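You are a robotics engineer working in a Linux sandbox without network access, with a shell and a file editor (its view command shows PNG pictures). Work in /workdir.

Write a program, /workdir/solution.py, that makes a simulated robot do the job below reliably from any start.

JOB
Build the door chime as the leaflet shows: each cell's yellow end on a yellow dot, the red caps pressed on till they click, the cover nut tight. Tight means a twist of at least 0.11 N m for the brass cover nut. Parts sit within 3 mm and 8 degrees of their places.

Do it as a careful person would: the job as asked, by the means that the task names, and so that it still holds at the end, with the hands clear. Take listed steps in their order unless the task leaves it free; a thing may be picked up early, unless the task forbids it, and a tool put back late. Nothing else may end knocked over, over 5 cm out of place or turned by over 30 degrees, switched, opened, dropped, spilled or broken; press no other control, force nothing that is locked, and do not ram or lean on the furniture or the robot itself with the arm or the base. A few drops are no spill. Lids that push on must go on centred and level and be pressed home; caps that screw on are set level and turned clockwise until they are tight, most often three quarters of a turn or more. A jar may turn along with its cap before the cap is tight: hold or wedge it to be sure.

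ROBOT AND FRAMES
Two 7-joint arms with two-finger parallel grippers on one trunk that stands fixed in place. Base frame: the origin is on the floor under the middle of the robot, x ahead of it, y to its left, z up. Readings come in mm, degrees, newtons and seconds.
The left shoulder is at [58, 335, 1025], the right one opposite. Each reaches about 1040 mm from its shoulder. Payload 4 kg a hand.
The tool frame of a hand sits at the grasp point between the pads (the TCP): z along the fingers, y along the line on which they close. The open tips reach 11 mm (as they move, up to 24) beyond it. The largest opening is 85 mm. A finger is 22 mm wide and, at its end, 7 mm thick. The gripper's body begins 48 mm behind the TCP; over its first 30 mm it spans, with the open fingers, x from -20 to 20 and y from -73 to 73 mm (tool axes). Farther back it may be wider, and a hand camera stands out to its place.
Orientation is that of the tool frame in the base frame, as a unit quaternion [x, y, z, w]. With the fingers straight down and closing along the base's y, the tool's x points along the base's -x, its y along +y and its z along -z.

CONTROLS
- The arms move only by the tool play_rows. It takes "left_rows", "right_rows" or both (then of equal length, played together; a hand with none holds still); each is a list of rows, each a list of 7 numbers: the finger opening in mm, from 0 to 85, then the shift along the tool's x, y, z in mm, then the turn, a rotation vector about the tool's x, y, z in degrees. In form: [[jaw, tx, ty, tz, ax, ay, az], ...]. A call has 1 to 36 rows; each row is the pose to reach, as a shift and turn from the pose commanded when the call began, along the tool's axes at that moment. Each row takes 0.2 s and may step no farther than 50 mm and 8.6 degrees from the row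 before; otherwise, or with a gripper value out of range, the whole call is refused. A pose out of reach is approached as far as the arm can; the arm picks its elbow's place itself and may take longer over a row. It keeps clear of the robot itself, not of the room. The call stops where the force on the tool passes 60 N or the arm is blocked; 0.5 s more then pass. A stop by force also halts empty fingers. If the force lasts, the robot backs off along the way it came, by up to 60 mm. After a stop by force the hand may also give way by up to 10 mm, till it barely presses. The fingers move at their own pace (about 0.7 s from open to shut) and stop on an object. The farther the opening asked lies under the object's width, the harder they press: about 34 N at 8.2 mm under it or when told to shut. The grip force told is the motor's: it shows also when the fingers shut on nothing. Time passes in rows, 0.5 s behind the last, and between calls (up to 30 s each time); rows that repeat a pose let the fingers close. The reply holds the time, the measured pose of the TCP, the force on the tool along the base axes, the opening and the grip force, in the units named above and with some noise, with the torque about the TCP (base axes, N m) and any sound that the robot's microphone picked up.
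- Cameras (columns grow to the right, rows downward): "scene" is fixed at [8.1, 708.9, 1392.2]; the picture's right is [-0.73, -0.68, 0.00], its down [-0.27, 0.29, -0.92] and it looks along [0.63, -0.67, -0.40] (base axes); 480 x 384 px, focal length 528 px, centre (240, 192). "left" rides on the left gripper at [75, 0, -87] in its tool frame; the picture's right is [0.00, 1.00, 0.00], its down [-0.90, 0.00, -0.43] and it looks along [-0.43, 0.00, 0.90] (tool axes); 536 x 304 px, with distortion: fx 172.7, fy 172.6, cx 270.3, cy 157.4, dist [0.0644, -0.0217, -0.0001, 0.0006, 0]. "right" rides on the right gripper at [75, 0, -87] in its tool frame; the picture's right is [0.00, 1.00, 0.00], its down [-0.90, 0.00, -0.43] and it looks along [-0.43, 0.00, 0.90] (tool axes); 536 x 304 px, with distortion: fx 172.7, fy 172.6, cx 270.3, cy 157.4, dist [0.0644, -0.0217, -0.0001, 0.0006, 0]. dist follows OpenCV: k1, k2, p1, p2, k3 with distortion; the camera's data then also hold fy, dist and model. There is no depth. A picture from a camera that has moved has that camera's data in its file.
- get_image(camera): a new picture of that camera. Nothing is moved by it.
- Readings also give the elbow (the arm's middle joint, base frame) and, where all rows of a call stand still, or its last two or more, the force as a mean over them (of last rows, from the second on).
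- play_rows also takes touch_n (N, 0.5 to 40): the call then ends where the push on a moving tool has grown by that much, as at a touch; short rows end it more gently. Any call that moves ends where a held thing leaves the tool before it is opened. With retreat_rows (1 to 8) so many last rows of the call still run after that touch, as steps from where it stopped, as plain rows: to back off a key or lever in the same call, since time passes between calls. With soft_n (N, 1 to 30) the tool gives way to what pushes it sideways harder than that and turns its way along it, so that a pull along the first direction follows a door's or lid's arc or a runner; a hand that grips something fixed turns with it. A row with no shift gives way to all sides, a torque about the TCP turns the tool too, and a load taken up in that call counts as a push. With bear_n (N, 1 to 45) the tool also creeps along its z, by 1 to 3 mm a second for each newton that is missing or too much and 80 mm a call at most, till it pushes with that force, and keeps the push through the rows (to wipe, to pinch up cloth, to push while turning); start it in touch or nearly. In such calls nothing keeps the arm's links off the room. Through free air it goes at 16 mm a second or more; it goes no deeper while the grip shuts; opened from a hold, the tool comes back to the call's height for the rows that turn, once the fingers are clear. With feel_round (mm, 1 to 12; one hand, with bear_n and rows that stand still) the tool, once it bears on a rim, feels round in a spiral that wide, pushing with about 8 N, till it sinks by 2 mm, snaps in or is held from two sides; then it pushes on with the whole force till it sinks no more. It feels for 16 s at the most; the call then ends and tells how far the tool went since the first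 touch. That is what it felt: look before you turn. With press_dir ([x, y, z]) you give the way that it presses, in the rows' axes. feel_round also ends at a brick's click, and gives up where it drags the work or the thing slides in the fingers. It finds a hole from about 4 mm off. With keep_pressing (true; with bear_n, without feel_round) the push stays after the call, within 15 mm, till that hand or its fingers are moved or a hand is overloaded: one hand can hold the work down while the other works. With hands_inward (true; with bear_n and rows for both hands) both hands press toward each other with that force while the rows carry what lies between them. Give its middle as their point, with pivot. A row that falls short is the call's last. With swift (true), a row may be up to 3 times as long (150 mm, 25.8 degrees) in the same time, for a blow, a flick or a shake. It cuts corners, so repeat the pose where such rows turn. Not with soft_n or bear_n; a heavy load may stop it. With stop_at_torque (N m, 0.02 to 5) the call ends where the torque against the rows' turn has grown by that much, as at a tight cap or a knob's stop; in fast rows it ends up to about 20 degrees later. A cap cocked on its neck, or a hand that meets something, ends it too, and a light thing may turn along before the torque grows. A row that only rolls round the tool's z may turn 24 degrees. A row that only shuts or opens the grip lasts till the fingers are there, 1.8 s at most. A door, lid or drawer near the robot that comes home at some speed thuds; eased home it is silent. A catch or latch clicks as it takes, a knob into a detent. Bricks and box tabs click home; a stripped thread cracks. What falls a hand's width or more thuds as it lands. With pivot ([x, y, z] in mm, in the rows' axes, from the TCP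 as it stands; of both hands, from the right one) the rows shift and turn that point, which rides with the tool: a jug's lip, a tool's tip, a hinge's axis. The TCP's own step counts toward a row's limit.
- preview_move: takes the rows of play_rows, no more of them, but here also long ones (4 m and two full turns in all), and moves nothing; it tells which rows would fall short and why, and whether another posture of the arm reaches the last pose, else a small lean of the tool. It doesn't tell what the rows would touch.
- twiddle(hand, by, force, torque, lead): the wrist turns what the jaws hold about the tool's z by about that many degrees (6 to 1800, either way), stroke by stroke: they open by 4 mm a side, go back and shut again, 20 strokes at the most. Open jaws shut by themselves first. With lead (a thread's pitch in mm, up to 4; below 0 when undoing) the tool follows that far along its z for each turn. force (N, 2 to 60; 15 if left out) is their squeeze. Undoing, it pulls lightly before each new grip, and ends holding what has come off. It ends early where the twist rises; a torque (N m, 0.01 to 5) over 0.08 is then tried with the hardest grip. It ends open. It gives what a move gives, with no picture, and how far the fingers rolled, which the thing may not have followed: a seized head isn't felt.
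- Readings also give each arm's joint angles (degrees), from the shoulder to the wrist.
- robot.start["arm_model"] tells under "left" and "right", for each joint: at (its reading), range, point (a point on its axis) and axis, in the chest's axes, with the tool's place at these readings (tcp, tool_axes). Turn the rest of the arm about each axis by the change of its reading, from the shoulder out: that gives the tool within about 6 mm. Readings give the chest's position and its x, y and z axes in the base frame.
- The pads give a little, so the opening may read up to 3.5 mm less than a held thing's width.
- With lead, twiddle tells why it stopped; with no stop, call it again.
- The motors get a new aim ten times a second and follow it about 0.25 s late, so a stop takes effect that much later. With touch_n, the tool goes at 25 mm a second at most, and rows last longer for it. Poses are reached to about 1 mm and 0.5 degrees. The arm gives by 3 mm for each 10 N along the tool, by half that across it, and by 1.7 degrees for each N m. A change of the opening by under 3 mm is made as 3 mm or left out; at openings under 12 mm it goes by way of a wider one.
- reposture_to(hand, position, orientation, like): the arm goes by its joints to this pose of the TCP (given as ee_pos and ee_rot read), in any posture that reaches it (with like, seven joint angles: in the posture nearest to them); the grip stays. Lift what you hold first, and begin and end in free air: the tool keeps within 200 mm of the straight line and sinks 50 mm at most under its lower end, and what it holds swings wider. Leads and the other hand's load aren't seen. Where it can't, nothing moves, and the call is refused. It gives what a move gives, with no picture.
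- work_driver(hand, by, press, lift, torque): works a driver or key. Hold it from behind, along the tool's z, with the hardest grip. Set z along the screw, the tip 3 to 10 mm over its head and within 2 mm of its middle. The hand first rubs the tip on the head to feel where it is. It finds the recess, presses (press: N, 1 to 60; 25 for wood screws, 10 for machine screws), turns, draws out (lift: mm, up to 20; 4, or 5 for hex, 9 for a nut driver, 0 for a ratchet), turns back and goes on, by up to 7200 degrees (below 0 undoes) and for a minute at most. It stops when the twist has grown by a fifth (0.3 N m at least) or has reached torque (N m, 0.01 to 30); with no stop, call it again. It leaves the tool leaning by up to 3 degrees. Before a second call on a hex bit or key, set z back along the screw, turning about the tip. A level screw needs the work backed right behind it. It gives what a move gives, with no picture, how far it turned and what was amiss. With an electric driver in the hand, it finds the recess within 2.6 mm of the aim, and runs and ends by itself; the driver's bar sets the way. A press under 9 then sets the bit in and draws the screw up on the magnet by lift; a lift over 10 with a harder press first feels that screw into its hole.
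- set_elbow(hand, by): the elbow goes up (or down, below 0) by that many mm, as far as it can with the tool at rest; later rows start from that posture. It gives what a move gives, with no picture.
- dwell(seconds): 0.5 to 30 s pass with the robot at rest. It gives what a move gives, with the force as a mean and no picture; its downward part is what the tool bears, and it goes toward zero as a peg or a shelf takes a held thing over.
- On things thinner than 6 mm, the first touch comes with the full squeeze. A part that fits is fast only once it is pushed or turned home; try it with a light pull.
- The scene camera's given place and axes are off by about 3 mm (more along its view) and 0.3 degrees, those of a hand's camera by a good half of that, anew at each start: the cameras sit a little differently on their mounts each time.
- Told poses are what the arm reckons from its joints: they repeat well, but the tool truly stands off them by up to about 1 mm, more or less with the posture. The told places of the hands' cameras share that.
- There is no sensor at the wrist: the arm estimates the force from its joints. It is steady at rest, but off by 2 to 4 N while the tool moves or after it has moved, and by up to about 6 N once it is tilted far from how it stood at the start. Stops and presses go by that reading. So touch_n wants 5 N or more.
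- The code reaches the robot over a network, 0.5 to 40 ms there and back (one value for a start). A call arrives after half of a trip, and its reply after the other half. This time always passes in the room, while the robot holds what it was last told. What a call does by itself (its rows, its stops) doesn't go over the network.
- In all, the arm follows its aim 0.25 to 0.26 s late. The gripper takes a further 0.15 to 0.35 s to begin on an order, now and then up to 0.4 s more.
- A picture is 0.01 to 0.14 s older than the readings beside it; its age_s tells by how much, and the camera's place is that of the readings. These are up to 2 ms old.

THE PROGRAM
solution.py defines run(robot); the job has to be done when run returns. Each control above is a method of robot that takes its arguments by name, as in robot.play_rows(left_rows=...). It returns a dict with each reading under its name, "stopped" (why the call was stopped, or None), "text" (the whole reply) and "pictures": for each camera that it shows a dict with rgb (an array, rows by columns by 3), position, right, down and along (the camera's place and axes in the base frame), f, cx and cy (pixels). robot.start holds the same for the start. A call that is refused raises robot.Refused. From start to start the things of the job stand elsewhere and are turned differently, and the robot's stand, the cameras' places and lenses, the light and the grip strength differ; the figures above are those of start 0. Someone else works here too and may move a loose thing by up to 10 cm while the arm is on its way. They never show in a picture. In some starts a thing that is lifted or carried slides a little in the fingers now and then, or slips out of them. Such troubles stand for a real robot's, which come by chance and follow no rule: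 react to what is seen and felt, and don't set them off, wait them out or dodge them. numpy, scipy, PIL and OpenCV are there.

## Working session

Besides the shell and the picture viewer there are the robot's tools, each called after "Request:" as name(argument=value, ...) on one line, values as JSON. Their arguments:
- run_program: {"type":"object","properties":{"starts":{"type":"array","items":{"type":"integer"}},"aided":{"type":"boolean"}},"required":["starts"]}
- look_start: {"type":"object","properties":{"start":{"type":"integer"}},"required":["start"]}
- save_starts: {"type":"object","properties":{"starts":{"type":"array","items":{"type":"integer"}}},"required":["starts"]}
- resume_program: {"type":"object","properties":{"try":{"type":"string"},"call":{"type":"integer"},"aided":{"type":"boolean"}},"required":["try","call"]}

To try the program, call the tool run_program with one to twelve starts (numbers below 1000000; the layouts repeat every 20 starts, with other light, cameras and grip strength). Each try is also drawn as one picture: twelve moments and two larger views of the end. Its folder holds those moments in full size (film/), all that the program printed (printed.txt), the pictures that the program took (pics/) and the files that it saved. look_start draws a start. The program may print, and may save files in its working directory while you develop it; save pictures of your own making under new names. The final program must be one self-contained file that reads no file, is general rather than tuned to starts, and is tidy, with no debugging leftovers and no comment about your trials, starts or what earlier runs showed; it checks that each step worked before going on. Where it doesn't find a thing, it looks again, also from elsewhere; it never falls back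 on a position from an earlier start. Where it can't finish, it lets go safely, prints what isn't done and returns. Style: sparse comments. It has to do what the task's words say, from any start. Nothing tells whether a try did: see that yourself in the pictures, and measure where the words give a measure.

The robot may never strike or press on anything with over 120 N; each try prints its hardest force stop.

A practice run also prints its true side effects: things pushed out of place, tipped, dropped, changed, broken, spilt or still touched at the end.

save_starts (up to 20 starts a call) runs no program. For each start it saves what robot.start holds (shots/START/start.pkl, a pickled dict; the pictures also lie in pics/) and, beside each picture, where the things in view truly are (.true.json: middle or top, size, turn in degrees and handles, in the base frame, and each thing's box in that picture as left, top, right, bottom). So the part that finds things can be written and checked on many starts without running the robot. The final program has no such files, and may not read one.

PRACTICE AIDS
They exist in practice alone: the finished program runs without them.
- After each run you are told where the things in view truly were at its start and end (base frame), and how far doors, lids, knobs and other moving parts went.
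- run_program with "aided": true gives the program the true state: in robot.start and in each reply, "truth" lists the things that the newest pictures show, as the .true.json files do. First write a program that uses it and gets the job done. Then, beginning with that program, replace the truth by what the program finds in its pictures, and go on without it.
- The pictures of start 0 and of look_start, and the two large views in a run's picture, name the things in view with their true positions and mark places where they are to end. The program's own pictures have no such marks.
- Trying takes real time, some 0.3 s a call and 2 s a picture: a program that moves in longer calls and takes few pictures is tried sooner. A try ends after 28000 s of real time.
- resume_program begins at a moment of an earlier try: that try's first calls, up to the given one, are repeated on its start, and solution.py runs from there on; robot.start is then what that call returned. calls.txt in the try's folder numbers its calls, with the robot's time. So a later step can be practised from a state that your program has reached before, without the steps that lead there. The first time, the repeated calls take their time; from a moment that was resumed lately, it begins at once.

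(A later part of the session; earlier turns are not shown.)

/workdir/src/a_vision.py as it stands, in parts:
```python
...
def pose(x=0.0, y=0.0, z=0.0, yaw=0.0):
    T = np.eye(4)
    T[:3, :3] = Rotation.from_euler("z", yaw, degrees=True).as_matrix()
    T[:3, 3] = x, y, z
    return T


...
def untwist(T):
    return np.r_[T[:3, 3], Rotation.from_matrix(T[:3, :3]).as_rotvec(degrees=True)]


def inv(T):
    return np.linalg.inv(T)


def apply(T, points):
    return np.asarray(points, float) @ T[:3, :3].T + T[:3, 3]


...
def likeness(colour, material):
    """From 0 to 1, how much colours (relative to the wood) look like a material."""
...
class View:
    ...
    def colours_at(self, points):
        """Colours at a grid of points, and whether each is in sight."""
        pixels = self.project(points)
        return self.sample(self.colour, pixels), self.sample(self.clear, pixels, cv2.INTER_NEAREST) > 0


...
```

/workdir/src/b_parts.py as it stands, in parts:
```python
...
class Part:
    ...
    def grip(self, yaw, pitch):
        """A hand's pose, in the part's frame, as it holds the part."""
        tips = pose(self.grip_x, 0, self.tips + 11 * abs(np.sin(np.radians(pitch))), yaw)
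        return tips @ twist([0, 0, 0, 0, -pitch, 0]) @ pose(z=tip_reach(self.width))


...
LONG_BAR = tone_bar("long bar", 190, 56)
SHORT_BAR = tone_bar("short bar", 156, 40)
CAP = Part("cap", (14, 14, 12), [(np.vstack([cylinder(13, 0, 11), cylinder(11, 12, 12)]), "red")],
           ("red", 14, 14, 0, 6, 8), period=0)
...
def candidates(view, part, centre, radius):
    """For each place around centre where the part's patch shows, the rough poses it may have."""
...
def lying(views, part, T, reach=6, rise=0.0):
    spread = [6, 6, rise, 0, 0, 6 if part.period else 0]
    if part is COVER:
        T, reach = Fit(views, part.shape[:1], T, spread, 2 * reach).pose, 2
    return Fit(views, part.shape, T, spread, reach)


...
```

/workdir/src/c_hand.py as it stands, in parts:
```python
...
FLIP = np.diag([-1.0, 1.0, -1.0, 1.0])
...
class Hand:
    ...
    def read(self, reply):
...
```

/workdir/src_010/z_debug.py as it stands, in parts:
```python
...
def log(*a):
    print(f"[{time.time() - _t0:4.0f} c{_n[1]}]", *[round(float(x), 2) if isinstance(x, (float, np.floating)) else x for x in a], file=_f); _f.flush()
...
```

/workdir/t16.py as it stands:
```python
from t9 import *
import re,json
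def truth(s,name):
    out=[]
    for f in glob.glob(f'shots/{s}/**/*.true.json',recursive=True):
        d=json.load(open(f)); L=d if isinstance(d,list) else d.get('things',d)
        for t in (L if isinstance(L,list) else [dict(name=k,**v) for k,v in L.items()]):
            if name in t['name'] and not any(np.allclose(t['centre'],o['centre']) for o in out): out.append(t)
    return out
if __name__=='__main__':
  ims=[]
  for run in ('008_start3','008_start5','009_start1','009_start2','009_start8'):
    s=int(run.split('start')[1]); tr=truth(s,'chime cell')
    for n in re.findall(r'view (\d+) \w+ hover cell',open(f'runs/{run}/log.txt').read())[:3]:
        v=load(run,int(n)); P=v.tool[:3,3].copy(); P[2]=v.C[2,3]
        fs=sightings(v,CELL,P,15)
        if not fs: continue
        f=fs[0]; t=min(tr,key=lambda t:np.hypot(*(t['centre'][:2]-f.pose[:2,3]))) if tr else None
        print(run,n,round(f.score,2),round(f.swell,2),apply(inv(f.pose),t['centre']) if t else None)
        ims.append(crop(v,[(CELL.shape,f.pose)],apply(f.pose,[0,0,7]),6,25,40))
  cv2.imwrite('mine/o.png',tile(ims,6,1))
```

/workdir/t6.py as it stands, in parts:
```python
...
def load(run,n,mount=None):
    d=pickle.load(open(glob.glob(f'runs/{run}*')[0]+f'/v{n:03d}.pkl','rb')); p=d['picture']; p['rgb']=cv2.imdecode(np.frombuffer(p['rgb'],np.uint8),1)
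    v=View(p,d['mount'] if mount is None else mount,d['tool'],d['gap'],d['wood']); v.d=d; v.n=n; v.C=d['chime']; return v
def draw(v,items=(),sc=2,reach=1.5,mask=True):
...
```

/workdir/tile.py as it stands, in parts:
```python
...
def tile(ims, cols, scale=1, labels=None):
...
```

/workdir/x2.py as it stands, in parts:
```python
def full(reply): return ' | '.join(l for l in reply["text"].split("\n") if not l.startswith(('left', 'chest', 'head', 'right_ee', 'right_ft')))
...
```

View /workdir/mine/o.png

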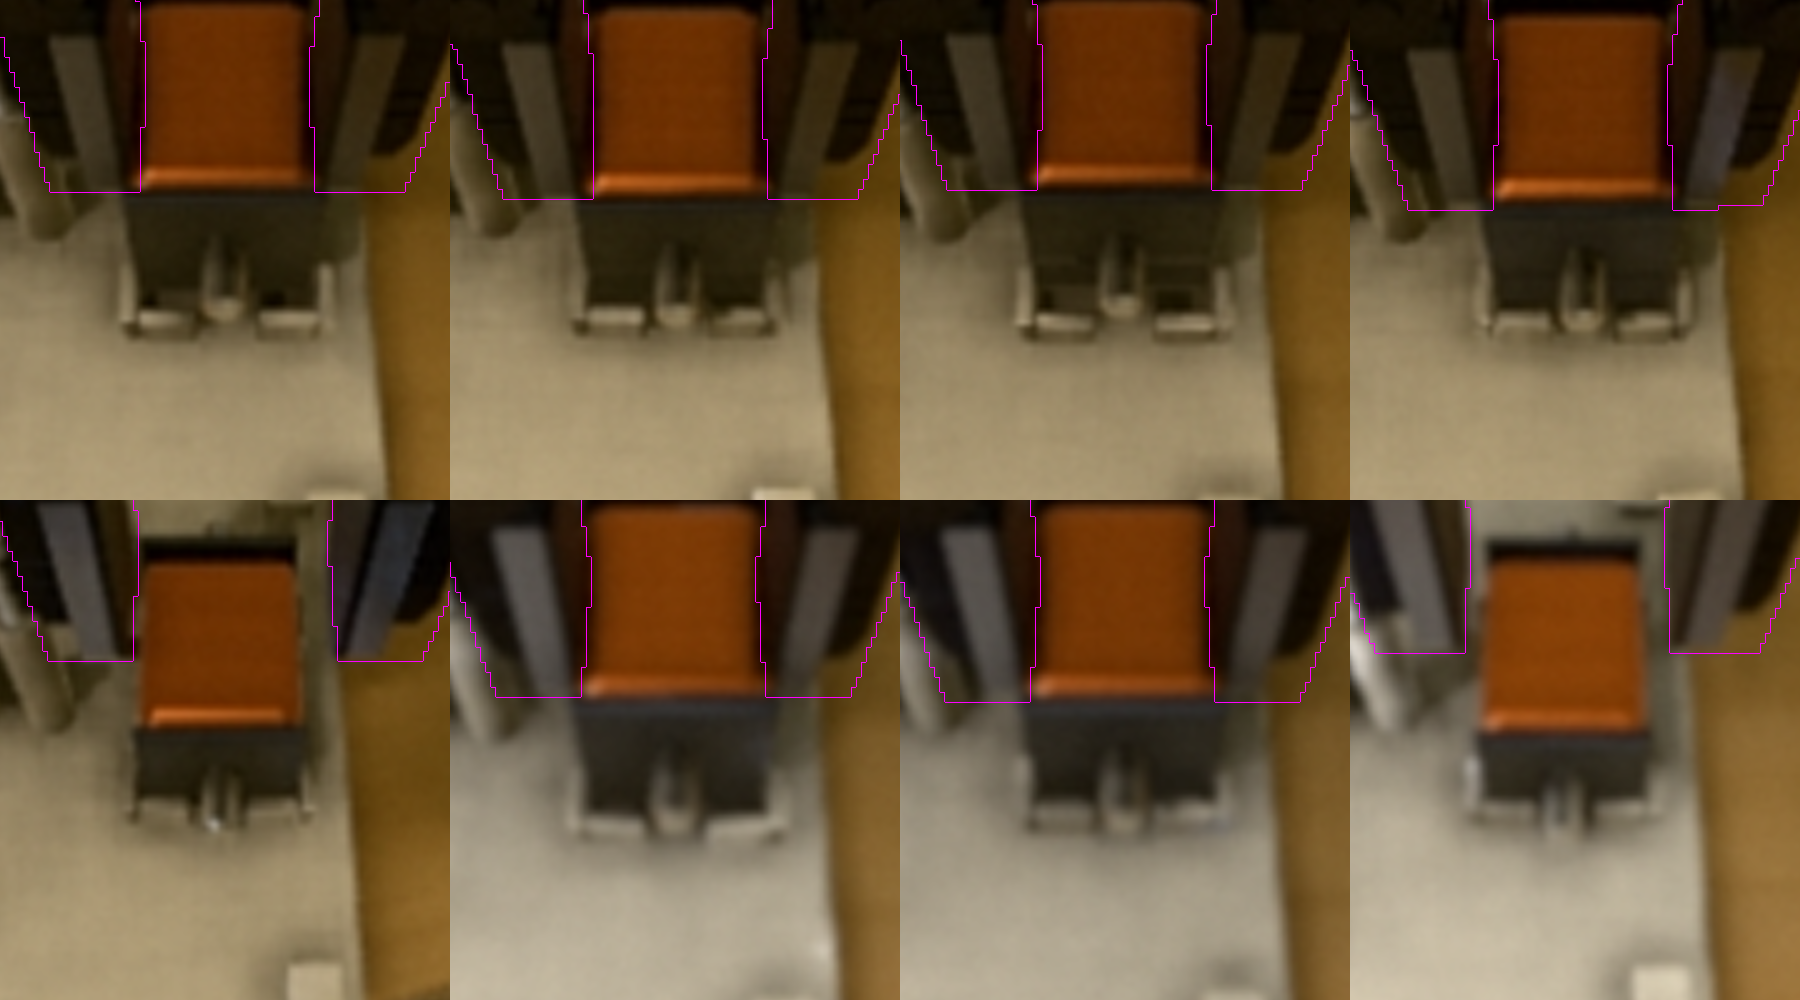

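View /workdir/mine/p.png

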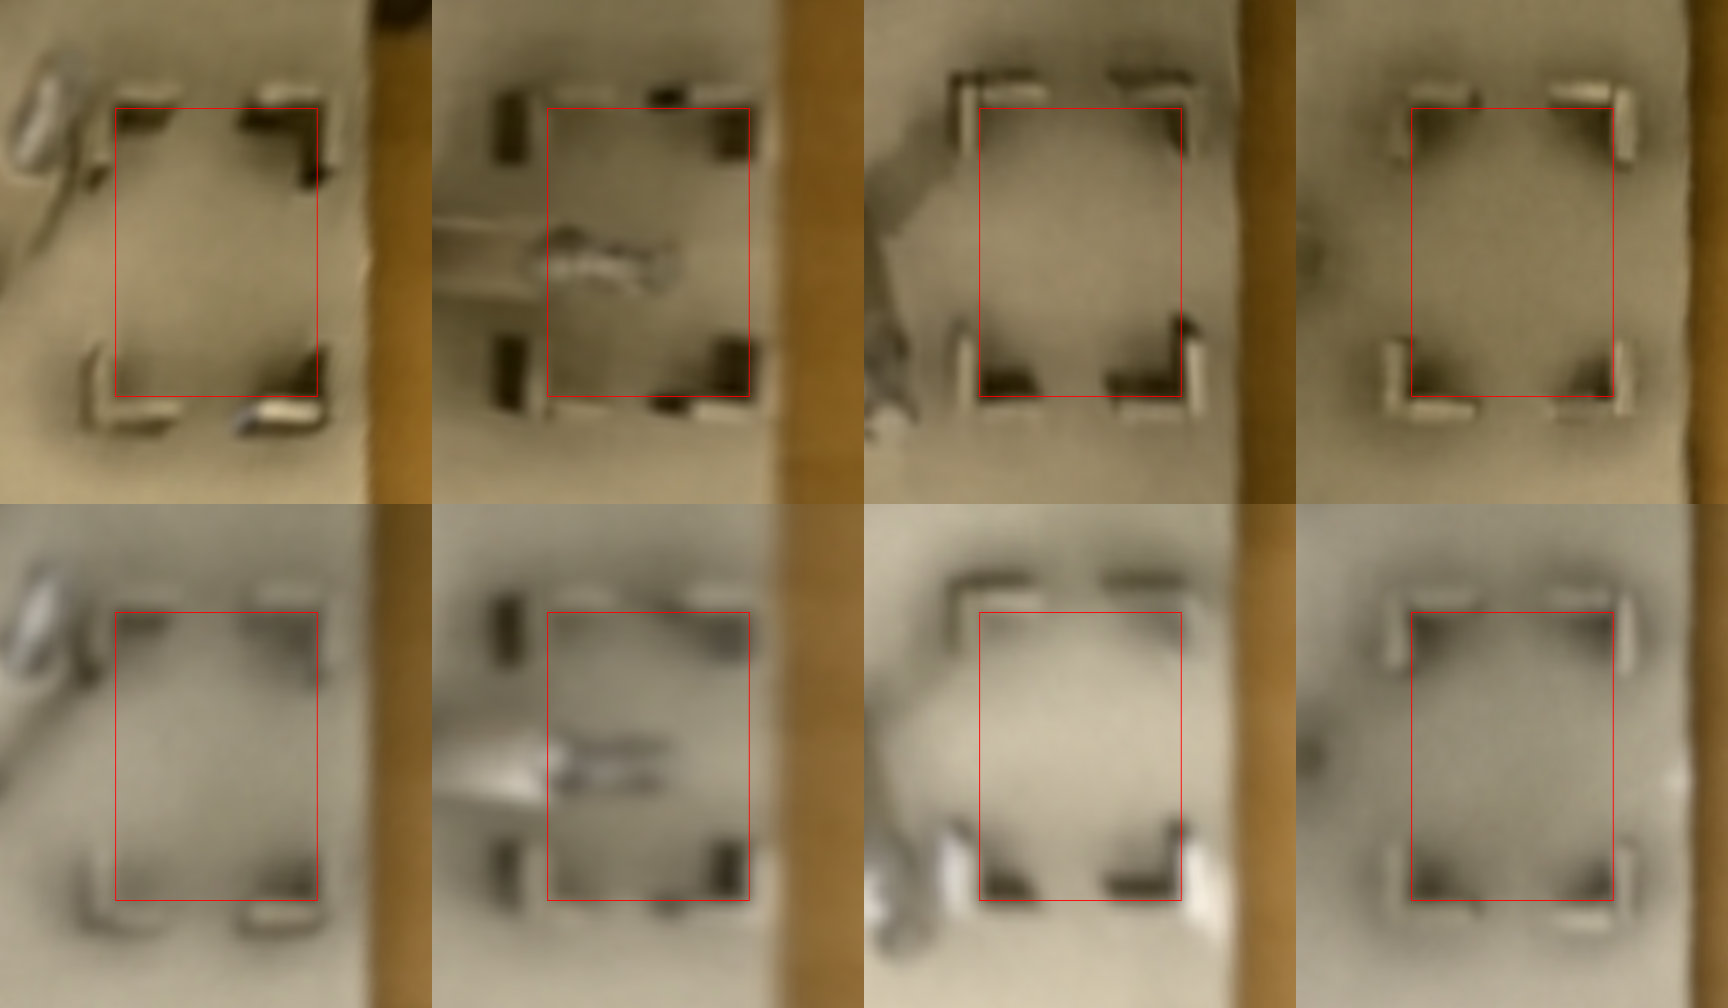

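```bash
cd /workdir && cat > t17.py <<'EOF'
from t9 import *
import re
v=load('011_start11',53); T=pose(486,-348,v.C[2,3]+12,-95); ims=[]
print(candidates(v,LONG_BAR,T[:3,3],20)); f=lying([v],LONG_BAR,T,4); print(untwist(inv(T)@f.pose),f.score)
ims.append(draw(v,[(LONG_BAR.shape,f.pose)],2)); v.rgb=np.dstack([likeness(v.colour,'brass')*255]*3); ims.append(draw(v,[],2))
cv2.imwrite('mine/o.png',tile(ims,2,.85))
for run in ('011_start9','009_start1','009_start2','009_start8'):
  for n in re.findall(r'view (\d+) \w+ offer cap',open(f'runs/{run}/log.txt').read())[:9:2]:
    v=load(run,int(n)); T=v.tool@FLIP@inv(CAP.grip(0,0)); c,_=v.colours_at(apply(T,[[(x,0,6) for x in (-4,0,4)]])); print(run,n,c[0].round(2).tolist(),likeness(c,'red'))
EOF
python3 t17.py | sed -E 's/([0-9]\.[0-9]{2})[0-9]+/\1/g'
```

```text
[]
[-0.11  1.35  0.    0.    0.   -0.62] 0.75
011_start9 92 [[0.46, 0.20, 0.18], [0.40, 0.15, 0.12], [0.28, 0.09, 0.07]] [[1.   1.   0.51]]
011_start9 97 [[0.52, 0.18, 0.17], [0.43, 0.12, 0.09], [0.28, 0.07, 0.07]] [[1.   1.   0.51]]
011_start9 102 [[0.43, 0.18, 0.14], [0.34, 0.12, 0.10], [0.30, 0.10, 0.10]] [[1.   0.94 0.66]]
011_start9 106 [[0.43, 0.17, 0.10], [0.37, 0.12, 0.10], [0.28, 0.10, 0.07]] [[1.   1.   0.61]]
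011_start9 111 [[0.46, 0.20, 0.15], [0.37, 0.15, 0.11], [0.31, 0.11, 0.10]] [[1.   1.   0.78]]
009_start1 33 [[0.57, 0.25, 0.23], [0.47, 0.18, 0.18], [0.28, 0.10, 0.07]] [[1.   1.   0.54]]
009_start1 35 [[0.57, 0.28, 0.27], [0.46, 0.18, 0.14], [0.27, 0.10, 0.07]] [[1.   1.   0.49]]
009_start1 37 [[0.56, 0.23, 0.21], [0.49, 0.18, 0.17], [0.28, 0.10, 0.07]] [[1.   1.   0.52]]
009_start2 35 [[0.67, 0.31, 0.36], [0.57, 0.25, 0.30], [0.33, 0.10, 0.07]] [[1.   1.   0.89]]
009_start2 37 [[0.64, 0.30, 0.33], [0.54, 0.20, 0.23], [0.31, 0.10, 0.05]] [[1.   1.   0.78]]
009_start2 39 [[0.66, 0.31, 0.37], [0.54, 0.18, 0.20], [0.30, 0.09, 0.05]] [[1.   1.   0.69]]
009_start8 33 [[0.47, 0.15, 0.10], [0.37, 0.10, 0.09], [0.28, 0.09, 0.09]] [[1.   1.   0.57]]
009_start8 35 [[0.49, 0.15, 0.10], [0.37, 0.07, 0.07], [0.28, 0.10, 0.09]] [[1.   1.   0.57]]
009_start8 37 [[0.5, 0.17, 0.11], [0.38, 0.11, 0.11], [0.28, 0.10, 0.07]] [[1.   1.   0.52]]
```

View /workdir/mine/o.png

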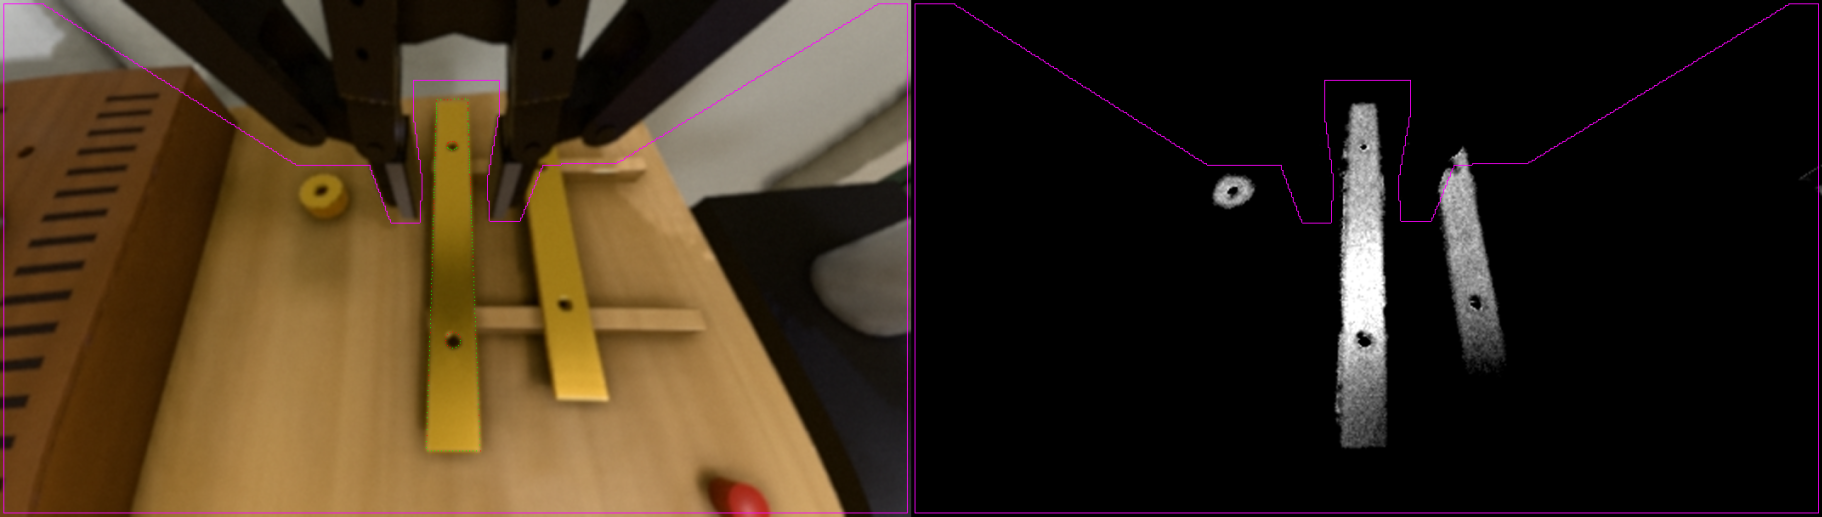

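```bash
cd /workdir && cat > t18.py <<'EOF'
from t16 import *
import os
B=[];W=[]
for run in sorted(os.listdir('runs')):
    if run<'007': continue
    s=int(run.split('start')[1])%20
    bars=[(LONG_BAR,truth(s,'long tone')),(SHORT_BAR,truth(s,'short tone'))]
    for f in sorted(glob.glob(f'runs/{run}/v*.pkl')):
        n=int(f[-7:-4]); d=pickle.load(open(f,'rb'))
        if not(6<=n<=10 or ('bar' in d['tag'] and 'hover' in d['tag'] and n%3==2)) or d['chime'] is None: continue
        v=load(run,n)
        for part,t in bars:
            if not t: continue
            T=pose(*t[0]['centre'][:2],v.C[2,3]+12,t[0]['yaw']); ft=lying([v],part,T,4)
            if ft.score<.6 or ft.support<40: continue
            P=np.array([[(x,y,4) for x in np.arange(-part.size[0]/2+4,part.size[0]/2-4,5) for y in(-6,6)]])
            c,ok=v.colours_at(apply(ft.pose,P)); B.append(c[ok])
            c,ok=v.colours_at(apply(ft.pose,P*[1,2.8,1])); W.append(c[ok])
        X,Y=np.meshgrid(np.arange(-130,130,9),np.arange(-110,-72,9)); c,ok=v.colours_at(apply(v.C,np.dstack([X,Y,0*X]))); W.append(c[ok])
B=np.vstack(B);W=np.vstack(W); print(len(B),len(W)); np.savez('mine/brass.npz',B=B,W=W)
im=np.full((800,800,3),255,np.uint8)
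def px(w,y): return int((w+.4)*1000),int(800-(y+.8)*300)
for C,col in((W,(255,0,0)),(B,(0,0,255))):
    for r,g,b in np.maximum(C,.01): cv2.circle(im,px(np.log(r/g),np.log(g/b)),0,col,-1)
for k in(.45,.75):
    pts=[px(np.log((4-k-np.exp(-y))/3),y) for y in np.arange(-.5,1.8,.05)]; cv2.polylines(im,[np.array(pts)],False,(0,150,0))
cv2.line(im,px(0,-1),px(0,2),(0,0,0)); cv2.line(im,px(-1,0),px(1,0),(0,0,0)); cv2.imwrite('mine/o.png',im)
EOF
python3 t18.py
```

```text
6984 11159
```

View /workdir/mine/o.png

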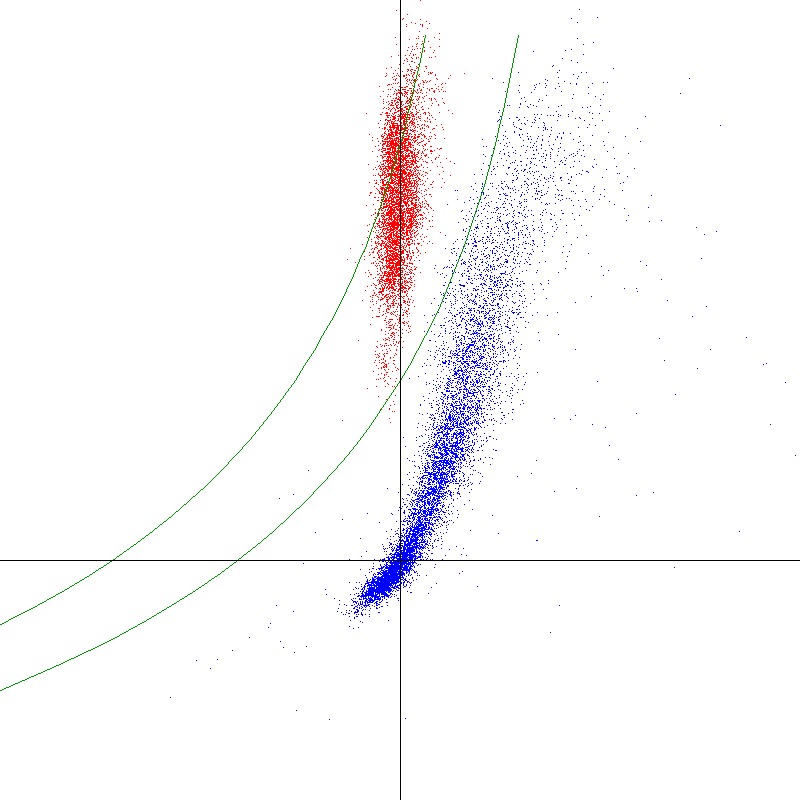

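```bash
cd /workdir && cat src/a_vision.py
```

```text
"""Builds the door chime: cells, clamp, coil, grommets, tone bars, caps, cover, nut.

Lengths are in mm, angles in degrees, poses are 4x4 matrices. A part's frame has its
origin in the middle of its underside. The chime's frame is that of its base plate:
x towards the coil's end, y towards the long bar, z up from the bench.
"""
import copy
from dataclasses import dataclass
from functools import partial

import cv2
import numpy as np
from scipy import ndimage
from scipy.spatial.transform import Rotation


# ---------------------------------------------------------------- geometry

def pose(x=0.0, y=0.0, z=0.0, yaw=0.0):
    T = np.eye(4)
    T[:3, :3] = Rotation.from_euler("z", yaw, degrees=True).as_matrix()
    T[:3, 3] = x, y, z
    return T


def twist(v):
    """The pose of a shift v[:3] and a rotation vector v[3:6]."""
    T = np.eye(4)
    T[:3, :3] = Rotation.from_rotvec(np.array(v[3:6], float), degrees=True).as_matrix()
    T[:3, 3] = v[:3]
    return T


def untwist(T):
    return np.r_[T[:3, 3], Rotation.from_matrix(T[:3, :3]).as_rotvec(degrees=True)]


def inv(T):
    return np.linalg.inv(T)


def apply(T, points):
    return np.asarray(points, float) @ T[:3, :3].T + T[:3, 3]


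def yaw_of(T):
    return float(np.degrees(np.arctan2(T[1, 0], T[0, 0])))


def tilt_of(T):
    return float(np.degrees(np.arccos(np.clip(T[2, 2], -1, 1))))


def wrap(angle, period=360.0):
    return (angle + period / 2) % period - period / 2


def apart(A, B):
    return float(np.hypot(*(A[:2, 3] - B[:2, 3])))


def box(length, width, z0, z1, x=0.0, y=0.0):
    return np.array([[x + i * length / 2, y + j * width / 2, z]
                     for z in {z0, z1} for i in (-1, 1) for j in (-1, 1)], float)


def rounded(length, width, z0, z1, r, x=0.0):
    rings = [(r * (1 - np.cos(a)), r * (1 - np.sin(a))) for a in np.radians([0, 30, 60, 90])]
    return np.vstack([box(length - 2 * d, width - 2 * d, z0 + h, z1 - h, x) for d, h in rings])


def cylinder(diameter, z0, z1, x=0.0, y=0.0):
    a = np.linspace(0, 2 * np.pi, 32, endpoint=False)
    ring = np.c_[x + np.cos(a) * diameter / 2, y + np.sin(a) * diameter / 2]
    return np.vstack([np.c_[ring, np.full(len(a), z)] for z in {z0, z1}])


def rod(diameter, x0, x1, z):
    return cylinder(diameter, x0, x1)[:, ::-1] + [0, 0, z]


# ---------------------------------------------------------------- pictures

# Mixes of red, green and blue (each relative to the bench's wood) in which a material stands out.
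TINTS = {"white": (-1, 0, 1), "brass": (-1.5, 2, -0.5), "red": (1, -1, 0), "cell": (-1, 2, -1),
         "dark": (-1, 0, 0), "blue": (-1, 0, 0.6), "light": (0, 1, 0), "shade": (0, -1, 0),
         "not brass": (1.5, -2, 0.5)}


def ramp(value, low, high):
    return np.clip((value - low) / (high - low), 0, 1)


def likeness(colour, material):
    """From 0 to 1, how much colours (relative to the wood) look like a material."""
    r, g, b = np.moveaxis(np.maximum(colour, 0.01), -1, 0)
    warm, yellow = np.log(r / g), np.log(g / b)
    tests = {
        "wood": lambda: ramp(abs(warm), 0.22, 0.12) * ramp(yellow, -0.35, -0.2) * ramp(r, 0.2, 0.35),
        "white": lambda: ramp(yellow, -0.1, -0.25) * ramp(g, 0.55, 0.8) * ramp(warm, -0.6, -0.45),
        "dark": lambda: ramp(r, 0.45, 0.3) * ramp(warm, -0.6, -0.4) * ramp(yellow, 0.9, 0.5),
        "red": lambda: ramp(warm, 0.22, 0.42) * ramp(yellow, 0.9, 0.6) * ramp(r, 0.2, 0.35),
        "orange": lambda: ramp(warm, 0.2, 0.35) * ramp(yellow, 0.3, 0.6) * ramp(r, 0.25, 0.4),
        "brown": lambda: ramp(warm, 0.08, 0.18) * ramp(g, 0.7, 0.5),
        "blue": lambda: ramp(warm, -0.35, -0.6) * ramp(yellow, -0.4, -0.7),
        "green": lambda: ramp(warm, -0.35, -0.65) * ramp(yellow, -0.55, -0.35),
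        "brass": lambda: (ramp(4 - (3 * r + b) / g, 0.45, 0.75) * ramp(warm, -0.45, -0.3)
                          * ramp(r, 0.2, 0.35)),
    }
    return tests[material]().astype(np.float32)


def tip_reach(gap):
    """How far the fingertips stand beyond the TCP."""
    return float(np.interp(gap, [0, 20, 30, 40, 60, 85], [24, 24, 23.3, 22.3, 18.7, 11]))


def gripper_solids(gap):
    g, t = gap / 2, tip_reach(gap)
    solids = [box(40, 80, -70, -48)]
    for s in (-1, 1):
        solids.append(box(22, 12, t - 42, t - 3, 0, s * (g + 6)))
        solids.append(np.vstack([box(26, 33, t - 40, t - 40, 0, s * (g + 16.5)),
                                 box(36, 55 + g / 3, -62, -62, 0, s * (36 + g / 6))]))
    return solids


class View:
    """A hand camera's picture, with the camera's corrected pose."""

    def __init__(self, picture, mount, tool, gap, wood=None):
        self.told = np.eye(4)
        axes = np.c_[picture["right"], picture["down"], picture["along"]]
        self.told[:3, :3] = Rotation.from_matrix(axes).as_matrix()
        self.told[:3, 3] = picture["position"]
        self.place(mount)
        self.tool, self.gap = tool, gap
        self.focal = np.array([picture["f"], picture.get("fy", picture["f"])])
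        self.centre = np.array([picture["cx"], picture["cy"]])
        self.dist = np.array(picture.get("dist", np.zeros(5)), float)
        self.rgb = np.asarray(picture["rgb"], np.float32)[..., :3]
        self.clear = np.pad(np.ones(np.subtract(self.rgb.shape[:2], 4), np.uint8), 2)
        self.hide(apply(tool, solid) for solid in gripper_solids(gap))
        self.wood = self.wood_colour(wood)
        self.colour = (self.rgb + 4) / (self.wood + 4)

    def place(self, mount):
        self.camera = self.told @ twist(mount)
        self.eye = self.camera[:3, 3]

    def hide(self, solids):
        for solid in solids:
            outline = cv2.convexHull(self.project(solid).round().astype(np.int32))
            cv2.fillConvexPoly(self.clear, outline, 0)

    def without(self, solids):
        other = copy.copy(self)
        other.clear = self.clear.copy()
        other.hide(solids)
        return other

    def wood_colour(self, guess):
        pixels = self.rgb[self.clear > 0][::5] + 4
        hue = np.log(pixels[:, :2] / pixels[:, 1:])
        usable = (pixels[:, 0] > 60) & (pixels[:, 0] < 254)
        if guess is None:
            aim, span = np.array([0.3, 0.7]), np.array([0.15, 0.35])
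        else:
            aim, span = np.log((guess[:2] + 4) / (guess[1:] + 4)), np.array([0.06, 0.2])
        alike = usable & (np.abs(hue - aim) < span).all(1)
        if alike.sum() < 1000 and guess is not None:
            return guess
        return (np.median(pixels[alike if alike.any() else usable], axis=0) - 4).astype(np.float32)

    def flat(self, points):
        p = (np.asarray(points, float) - self.eye) @ self.camera[:3, :3]
        return p[..., :2] / np.maximum(p[..., 2:], 1.0)

    def project(self, points):
        q = self.flat(points)
        x, y = q[..., 0], q[..., 1]
        k1, k2, p1, p2, k3 = self.dist
        r = np.minimum(x * x + y * y, 3.3)
        g = 1 + r * (k1 + r * (k2 + r * k3))
        bent = np.stack([x * g + 2 * p1 * x * y + p2 * (r + 2 * x * x),
                         y * g + 2 * p2 * x * y + p1 * (r + 2 * y * y)], -1)
        return np.clip(bent * self.focal + self.centre, -3000, 3000)

    def sample(self, image, pixels, method=cv2.INTER_LINEAR):
        pixels = np.asarray(pixels, np.float32)
        return cv2.remap(image, pixels[..., 0], pixels[..., 1], method)

    def tint(self, name):
        return self.colour @ np.array(TINTS[name], np.float32)

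    def colours_at(self, points):
        """Colours at a grid of points, and whether each is in sight."""
        pixels = self.project(points)
        return self.sample(self.colour, pixels), self.sample(self.clear, pixels, cv2.INTER_NEAREST) > 0


def find_edges(view, shape, T, reach):
    """Looks across the outlines of a shape's solids for the picture's edges.

    Returns the outline points (in the shape's frame), their outward normals and the
    edges' places (in the picture), and a weight for each."""
    found = []
    for tint in sorted({tint for _, tint in shape}):
        points, tangents = [], []
        for solid in (s for s, t in shape if t == tint):
            flat = view.flat(apply(T, solid)) * view.focal
            ring = cv2.convexHull(flat.astype(np.float32), returnPoints=False)[:, 0]
            a, b = ring, np.roll(ring, -1)
            lengths = np.linalg.norm(flat[b] - flat[a], axis=1) + 1e-9
            ends = np.cumsum(lengths)
            count = int(np.clip(ends[-1] / 2, 16, 400))
            along = (np.arange(count) + 0.5) * ends[-1] / count
            k = np.searchsorted(ends, along)
            step = solid[b[k]] - solid[a[k]]
            points.append(solid[b[k]] - step * ((ends[k] - along) / lengths[k])[:, None])
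            tangents.append(step / np.linalg.norm(step, axis=1, keepdims=True))
        points, tangents = np.vstack(points), np.vstack(tangents)
        pixels = view.project(apply(T, points))
        d = view.project(apply(T, points + 0.2 * tangents)) - pixels
        normals = np.c_[d[:, 1], -d[:, 0]] / (np.linalg.norm(d, axis=1, keepdims=True) + 1e-12)
        offsets = np.arange(-reach - 1.5, reach + 1.51, 0.25)
        lines = pixels[:, None] + offsets[None, :, None] * normals[:, None]
        near = lines[:, np.abs(offsets) <= 1.5]
        seen = view.sample(view.clear, near, cv2.INTER_NEAREST).all(1)
        profile = view.sample(view.tint(tint), lines, cv2.INTER_CUBIC)
        drop = -4 * ndimage.gaussian_filter1d(profile, 2.5, axis=1, order=1, mode="nearest")
        drop *= view.sample(view.clear, lines, cv2.INTER_NEAREST)
        best = 6 + np.argmax((drop * (1 - 0.4 * (offsets / reach) ** 2))[:, 6:-6], axis=1)
        before, peak, after = (drop[np.arange(len(best)), best + i] for i in (-1, 0, 1))
        fine = 0.5 * (after - before) / np.maximum(2 * peak - before - after, 1e-6)
        edges = pixels + normals * (offsets[best] + 0.25 * np.clip(fine, -3, 3))[:, None]
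        usual = np.percentile(peak[seen], 70) if seen.any() else 1.0
        weight = np.clip(peak / max(0.7 * usual, 0.04), 0, 1) ** 2 * (peak > 0.02) * (np.abs(fine) < 3)
        found.append([part[seen] for part in (points, normals, edges, weight)])
    return [np.concatenate(parts) for parts in zip(*found)]


def solve(misses, weights, x, prior, spread, scale):
    """Robust Gauss-Newton steps; returns the estimate and its standard deviations."""
    for _ in range(4):
        r = misses(x)
        J = np.stack([(misses(x + 0.01 * e) - r) / 0.01 for e in np.eye(len(x))], 1)
        w = 3 * weights / (1 + (r / scale) ** 2) ** 2
        H = J.T @ (J * w[:, None]) + np.diag(1 / spread ** 2)
        x = x - np.linalg.solve(H, J.T @ (w * r) + (x - prior) / spread ** 2)
    return x, np.sqrt(np.diag(np.linalg.inv(H)))


class Fit:
    """The pose near T at which a shape's outlines lie on the edges in the views.

    spread tells how far it may differ from T along and about the shape's own axes."""

    def __init__(self, views, shape, T, spread, reach=6):
        spread = np.r_[np.maximum(spread, 1e-3), 0.3]
        x = np.zeros(7)
        for span in (reach, reach, (reach + 2) / 2, 2, 1.5):
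            edges = [find_edges(view, shape, T @ twist(x), span) for view in views]
            weights = np.concatenate([e[3] for e in edges])

            def misses(x):
                at = T @ twist(x)
                return np.concatenate([((view.project(apply(at, points)) - seen) * normals).sum(1) + x[6]
                                       for view, (points, normals, seen, _) in zip(views, edges)])

            x, sigma = solve(misses, weights, x, np.zeros(7), spread, max(0.5, span - 1))
        self.pose, self.sigma, self.swell = T @ twist(x), sigma[:6], x[6]
        good = (np.abs(misses(x)) < 0.7) & (weights > 0.2)
        self.support = int(good.sum())
        self.score = self.support / max(len(good), 8)
```

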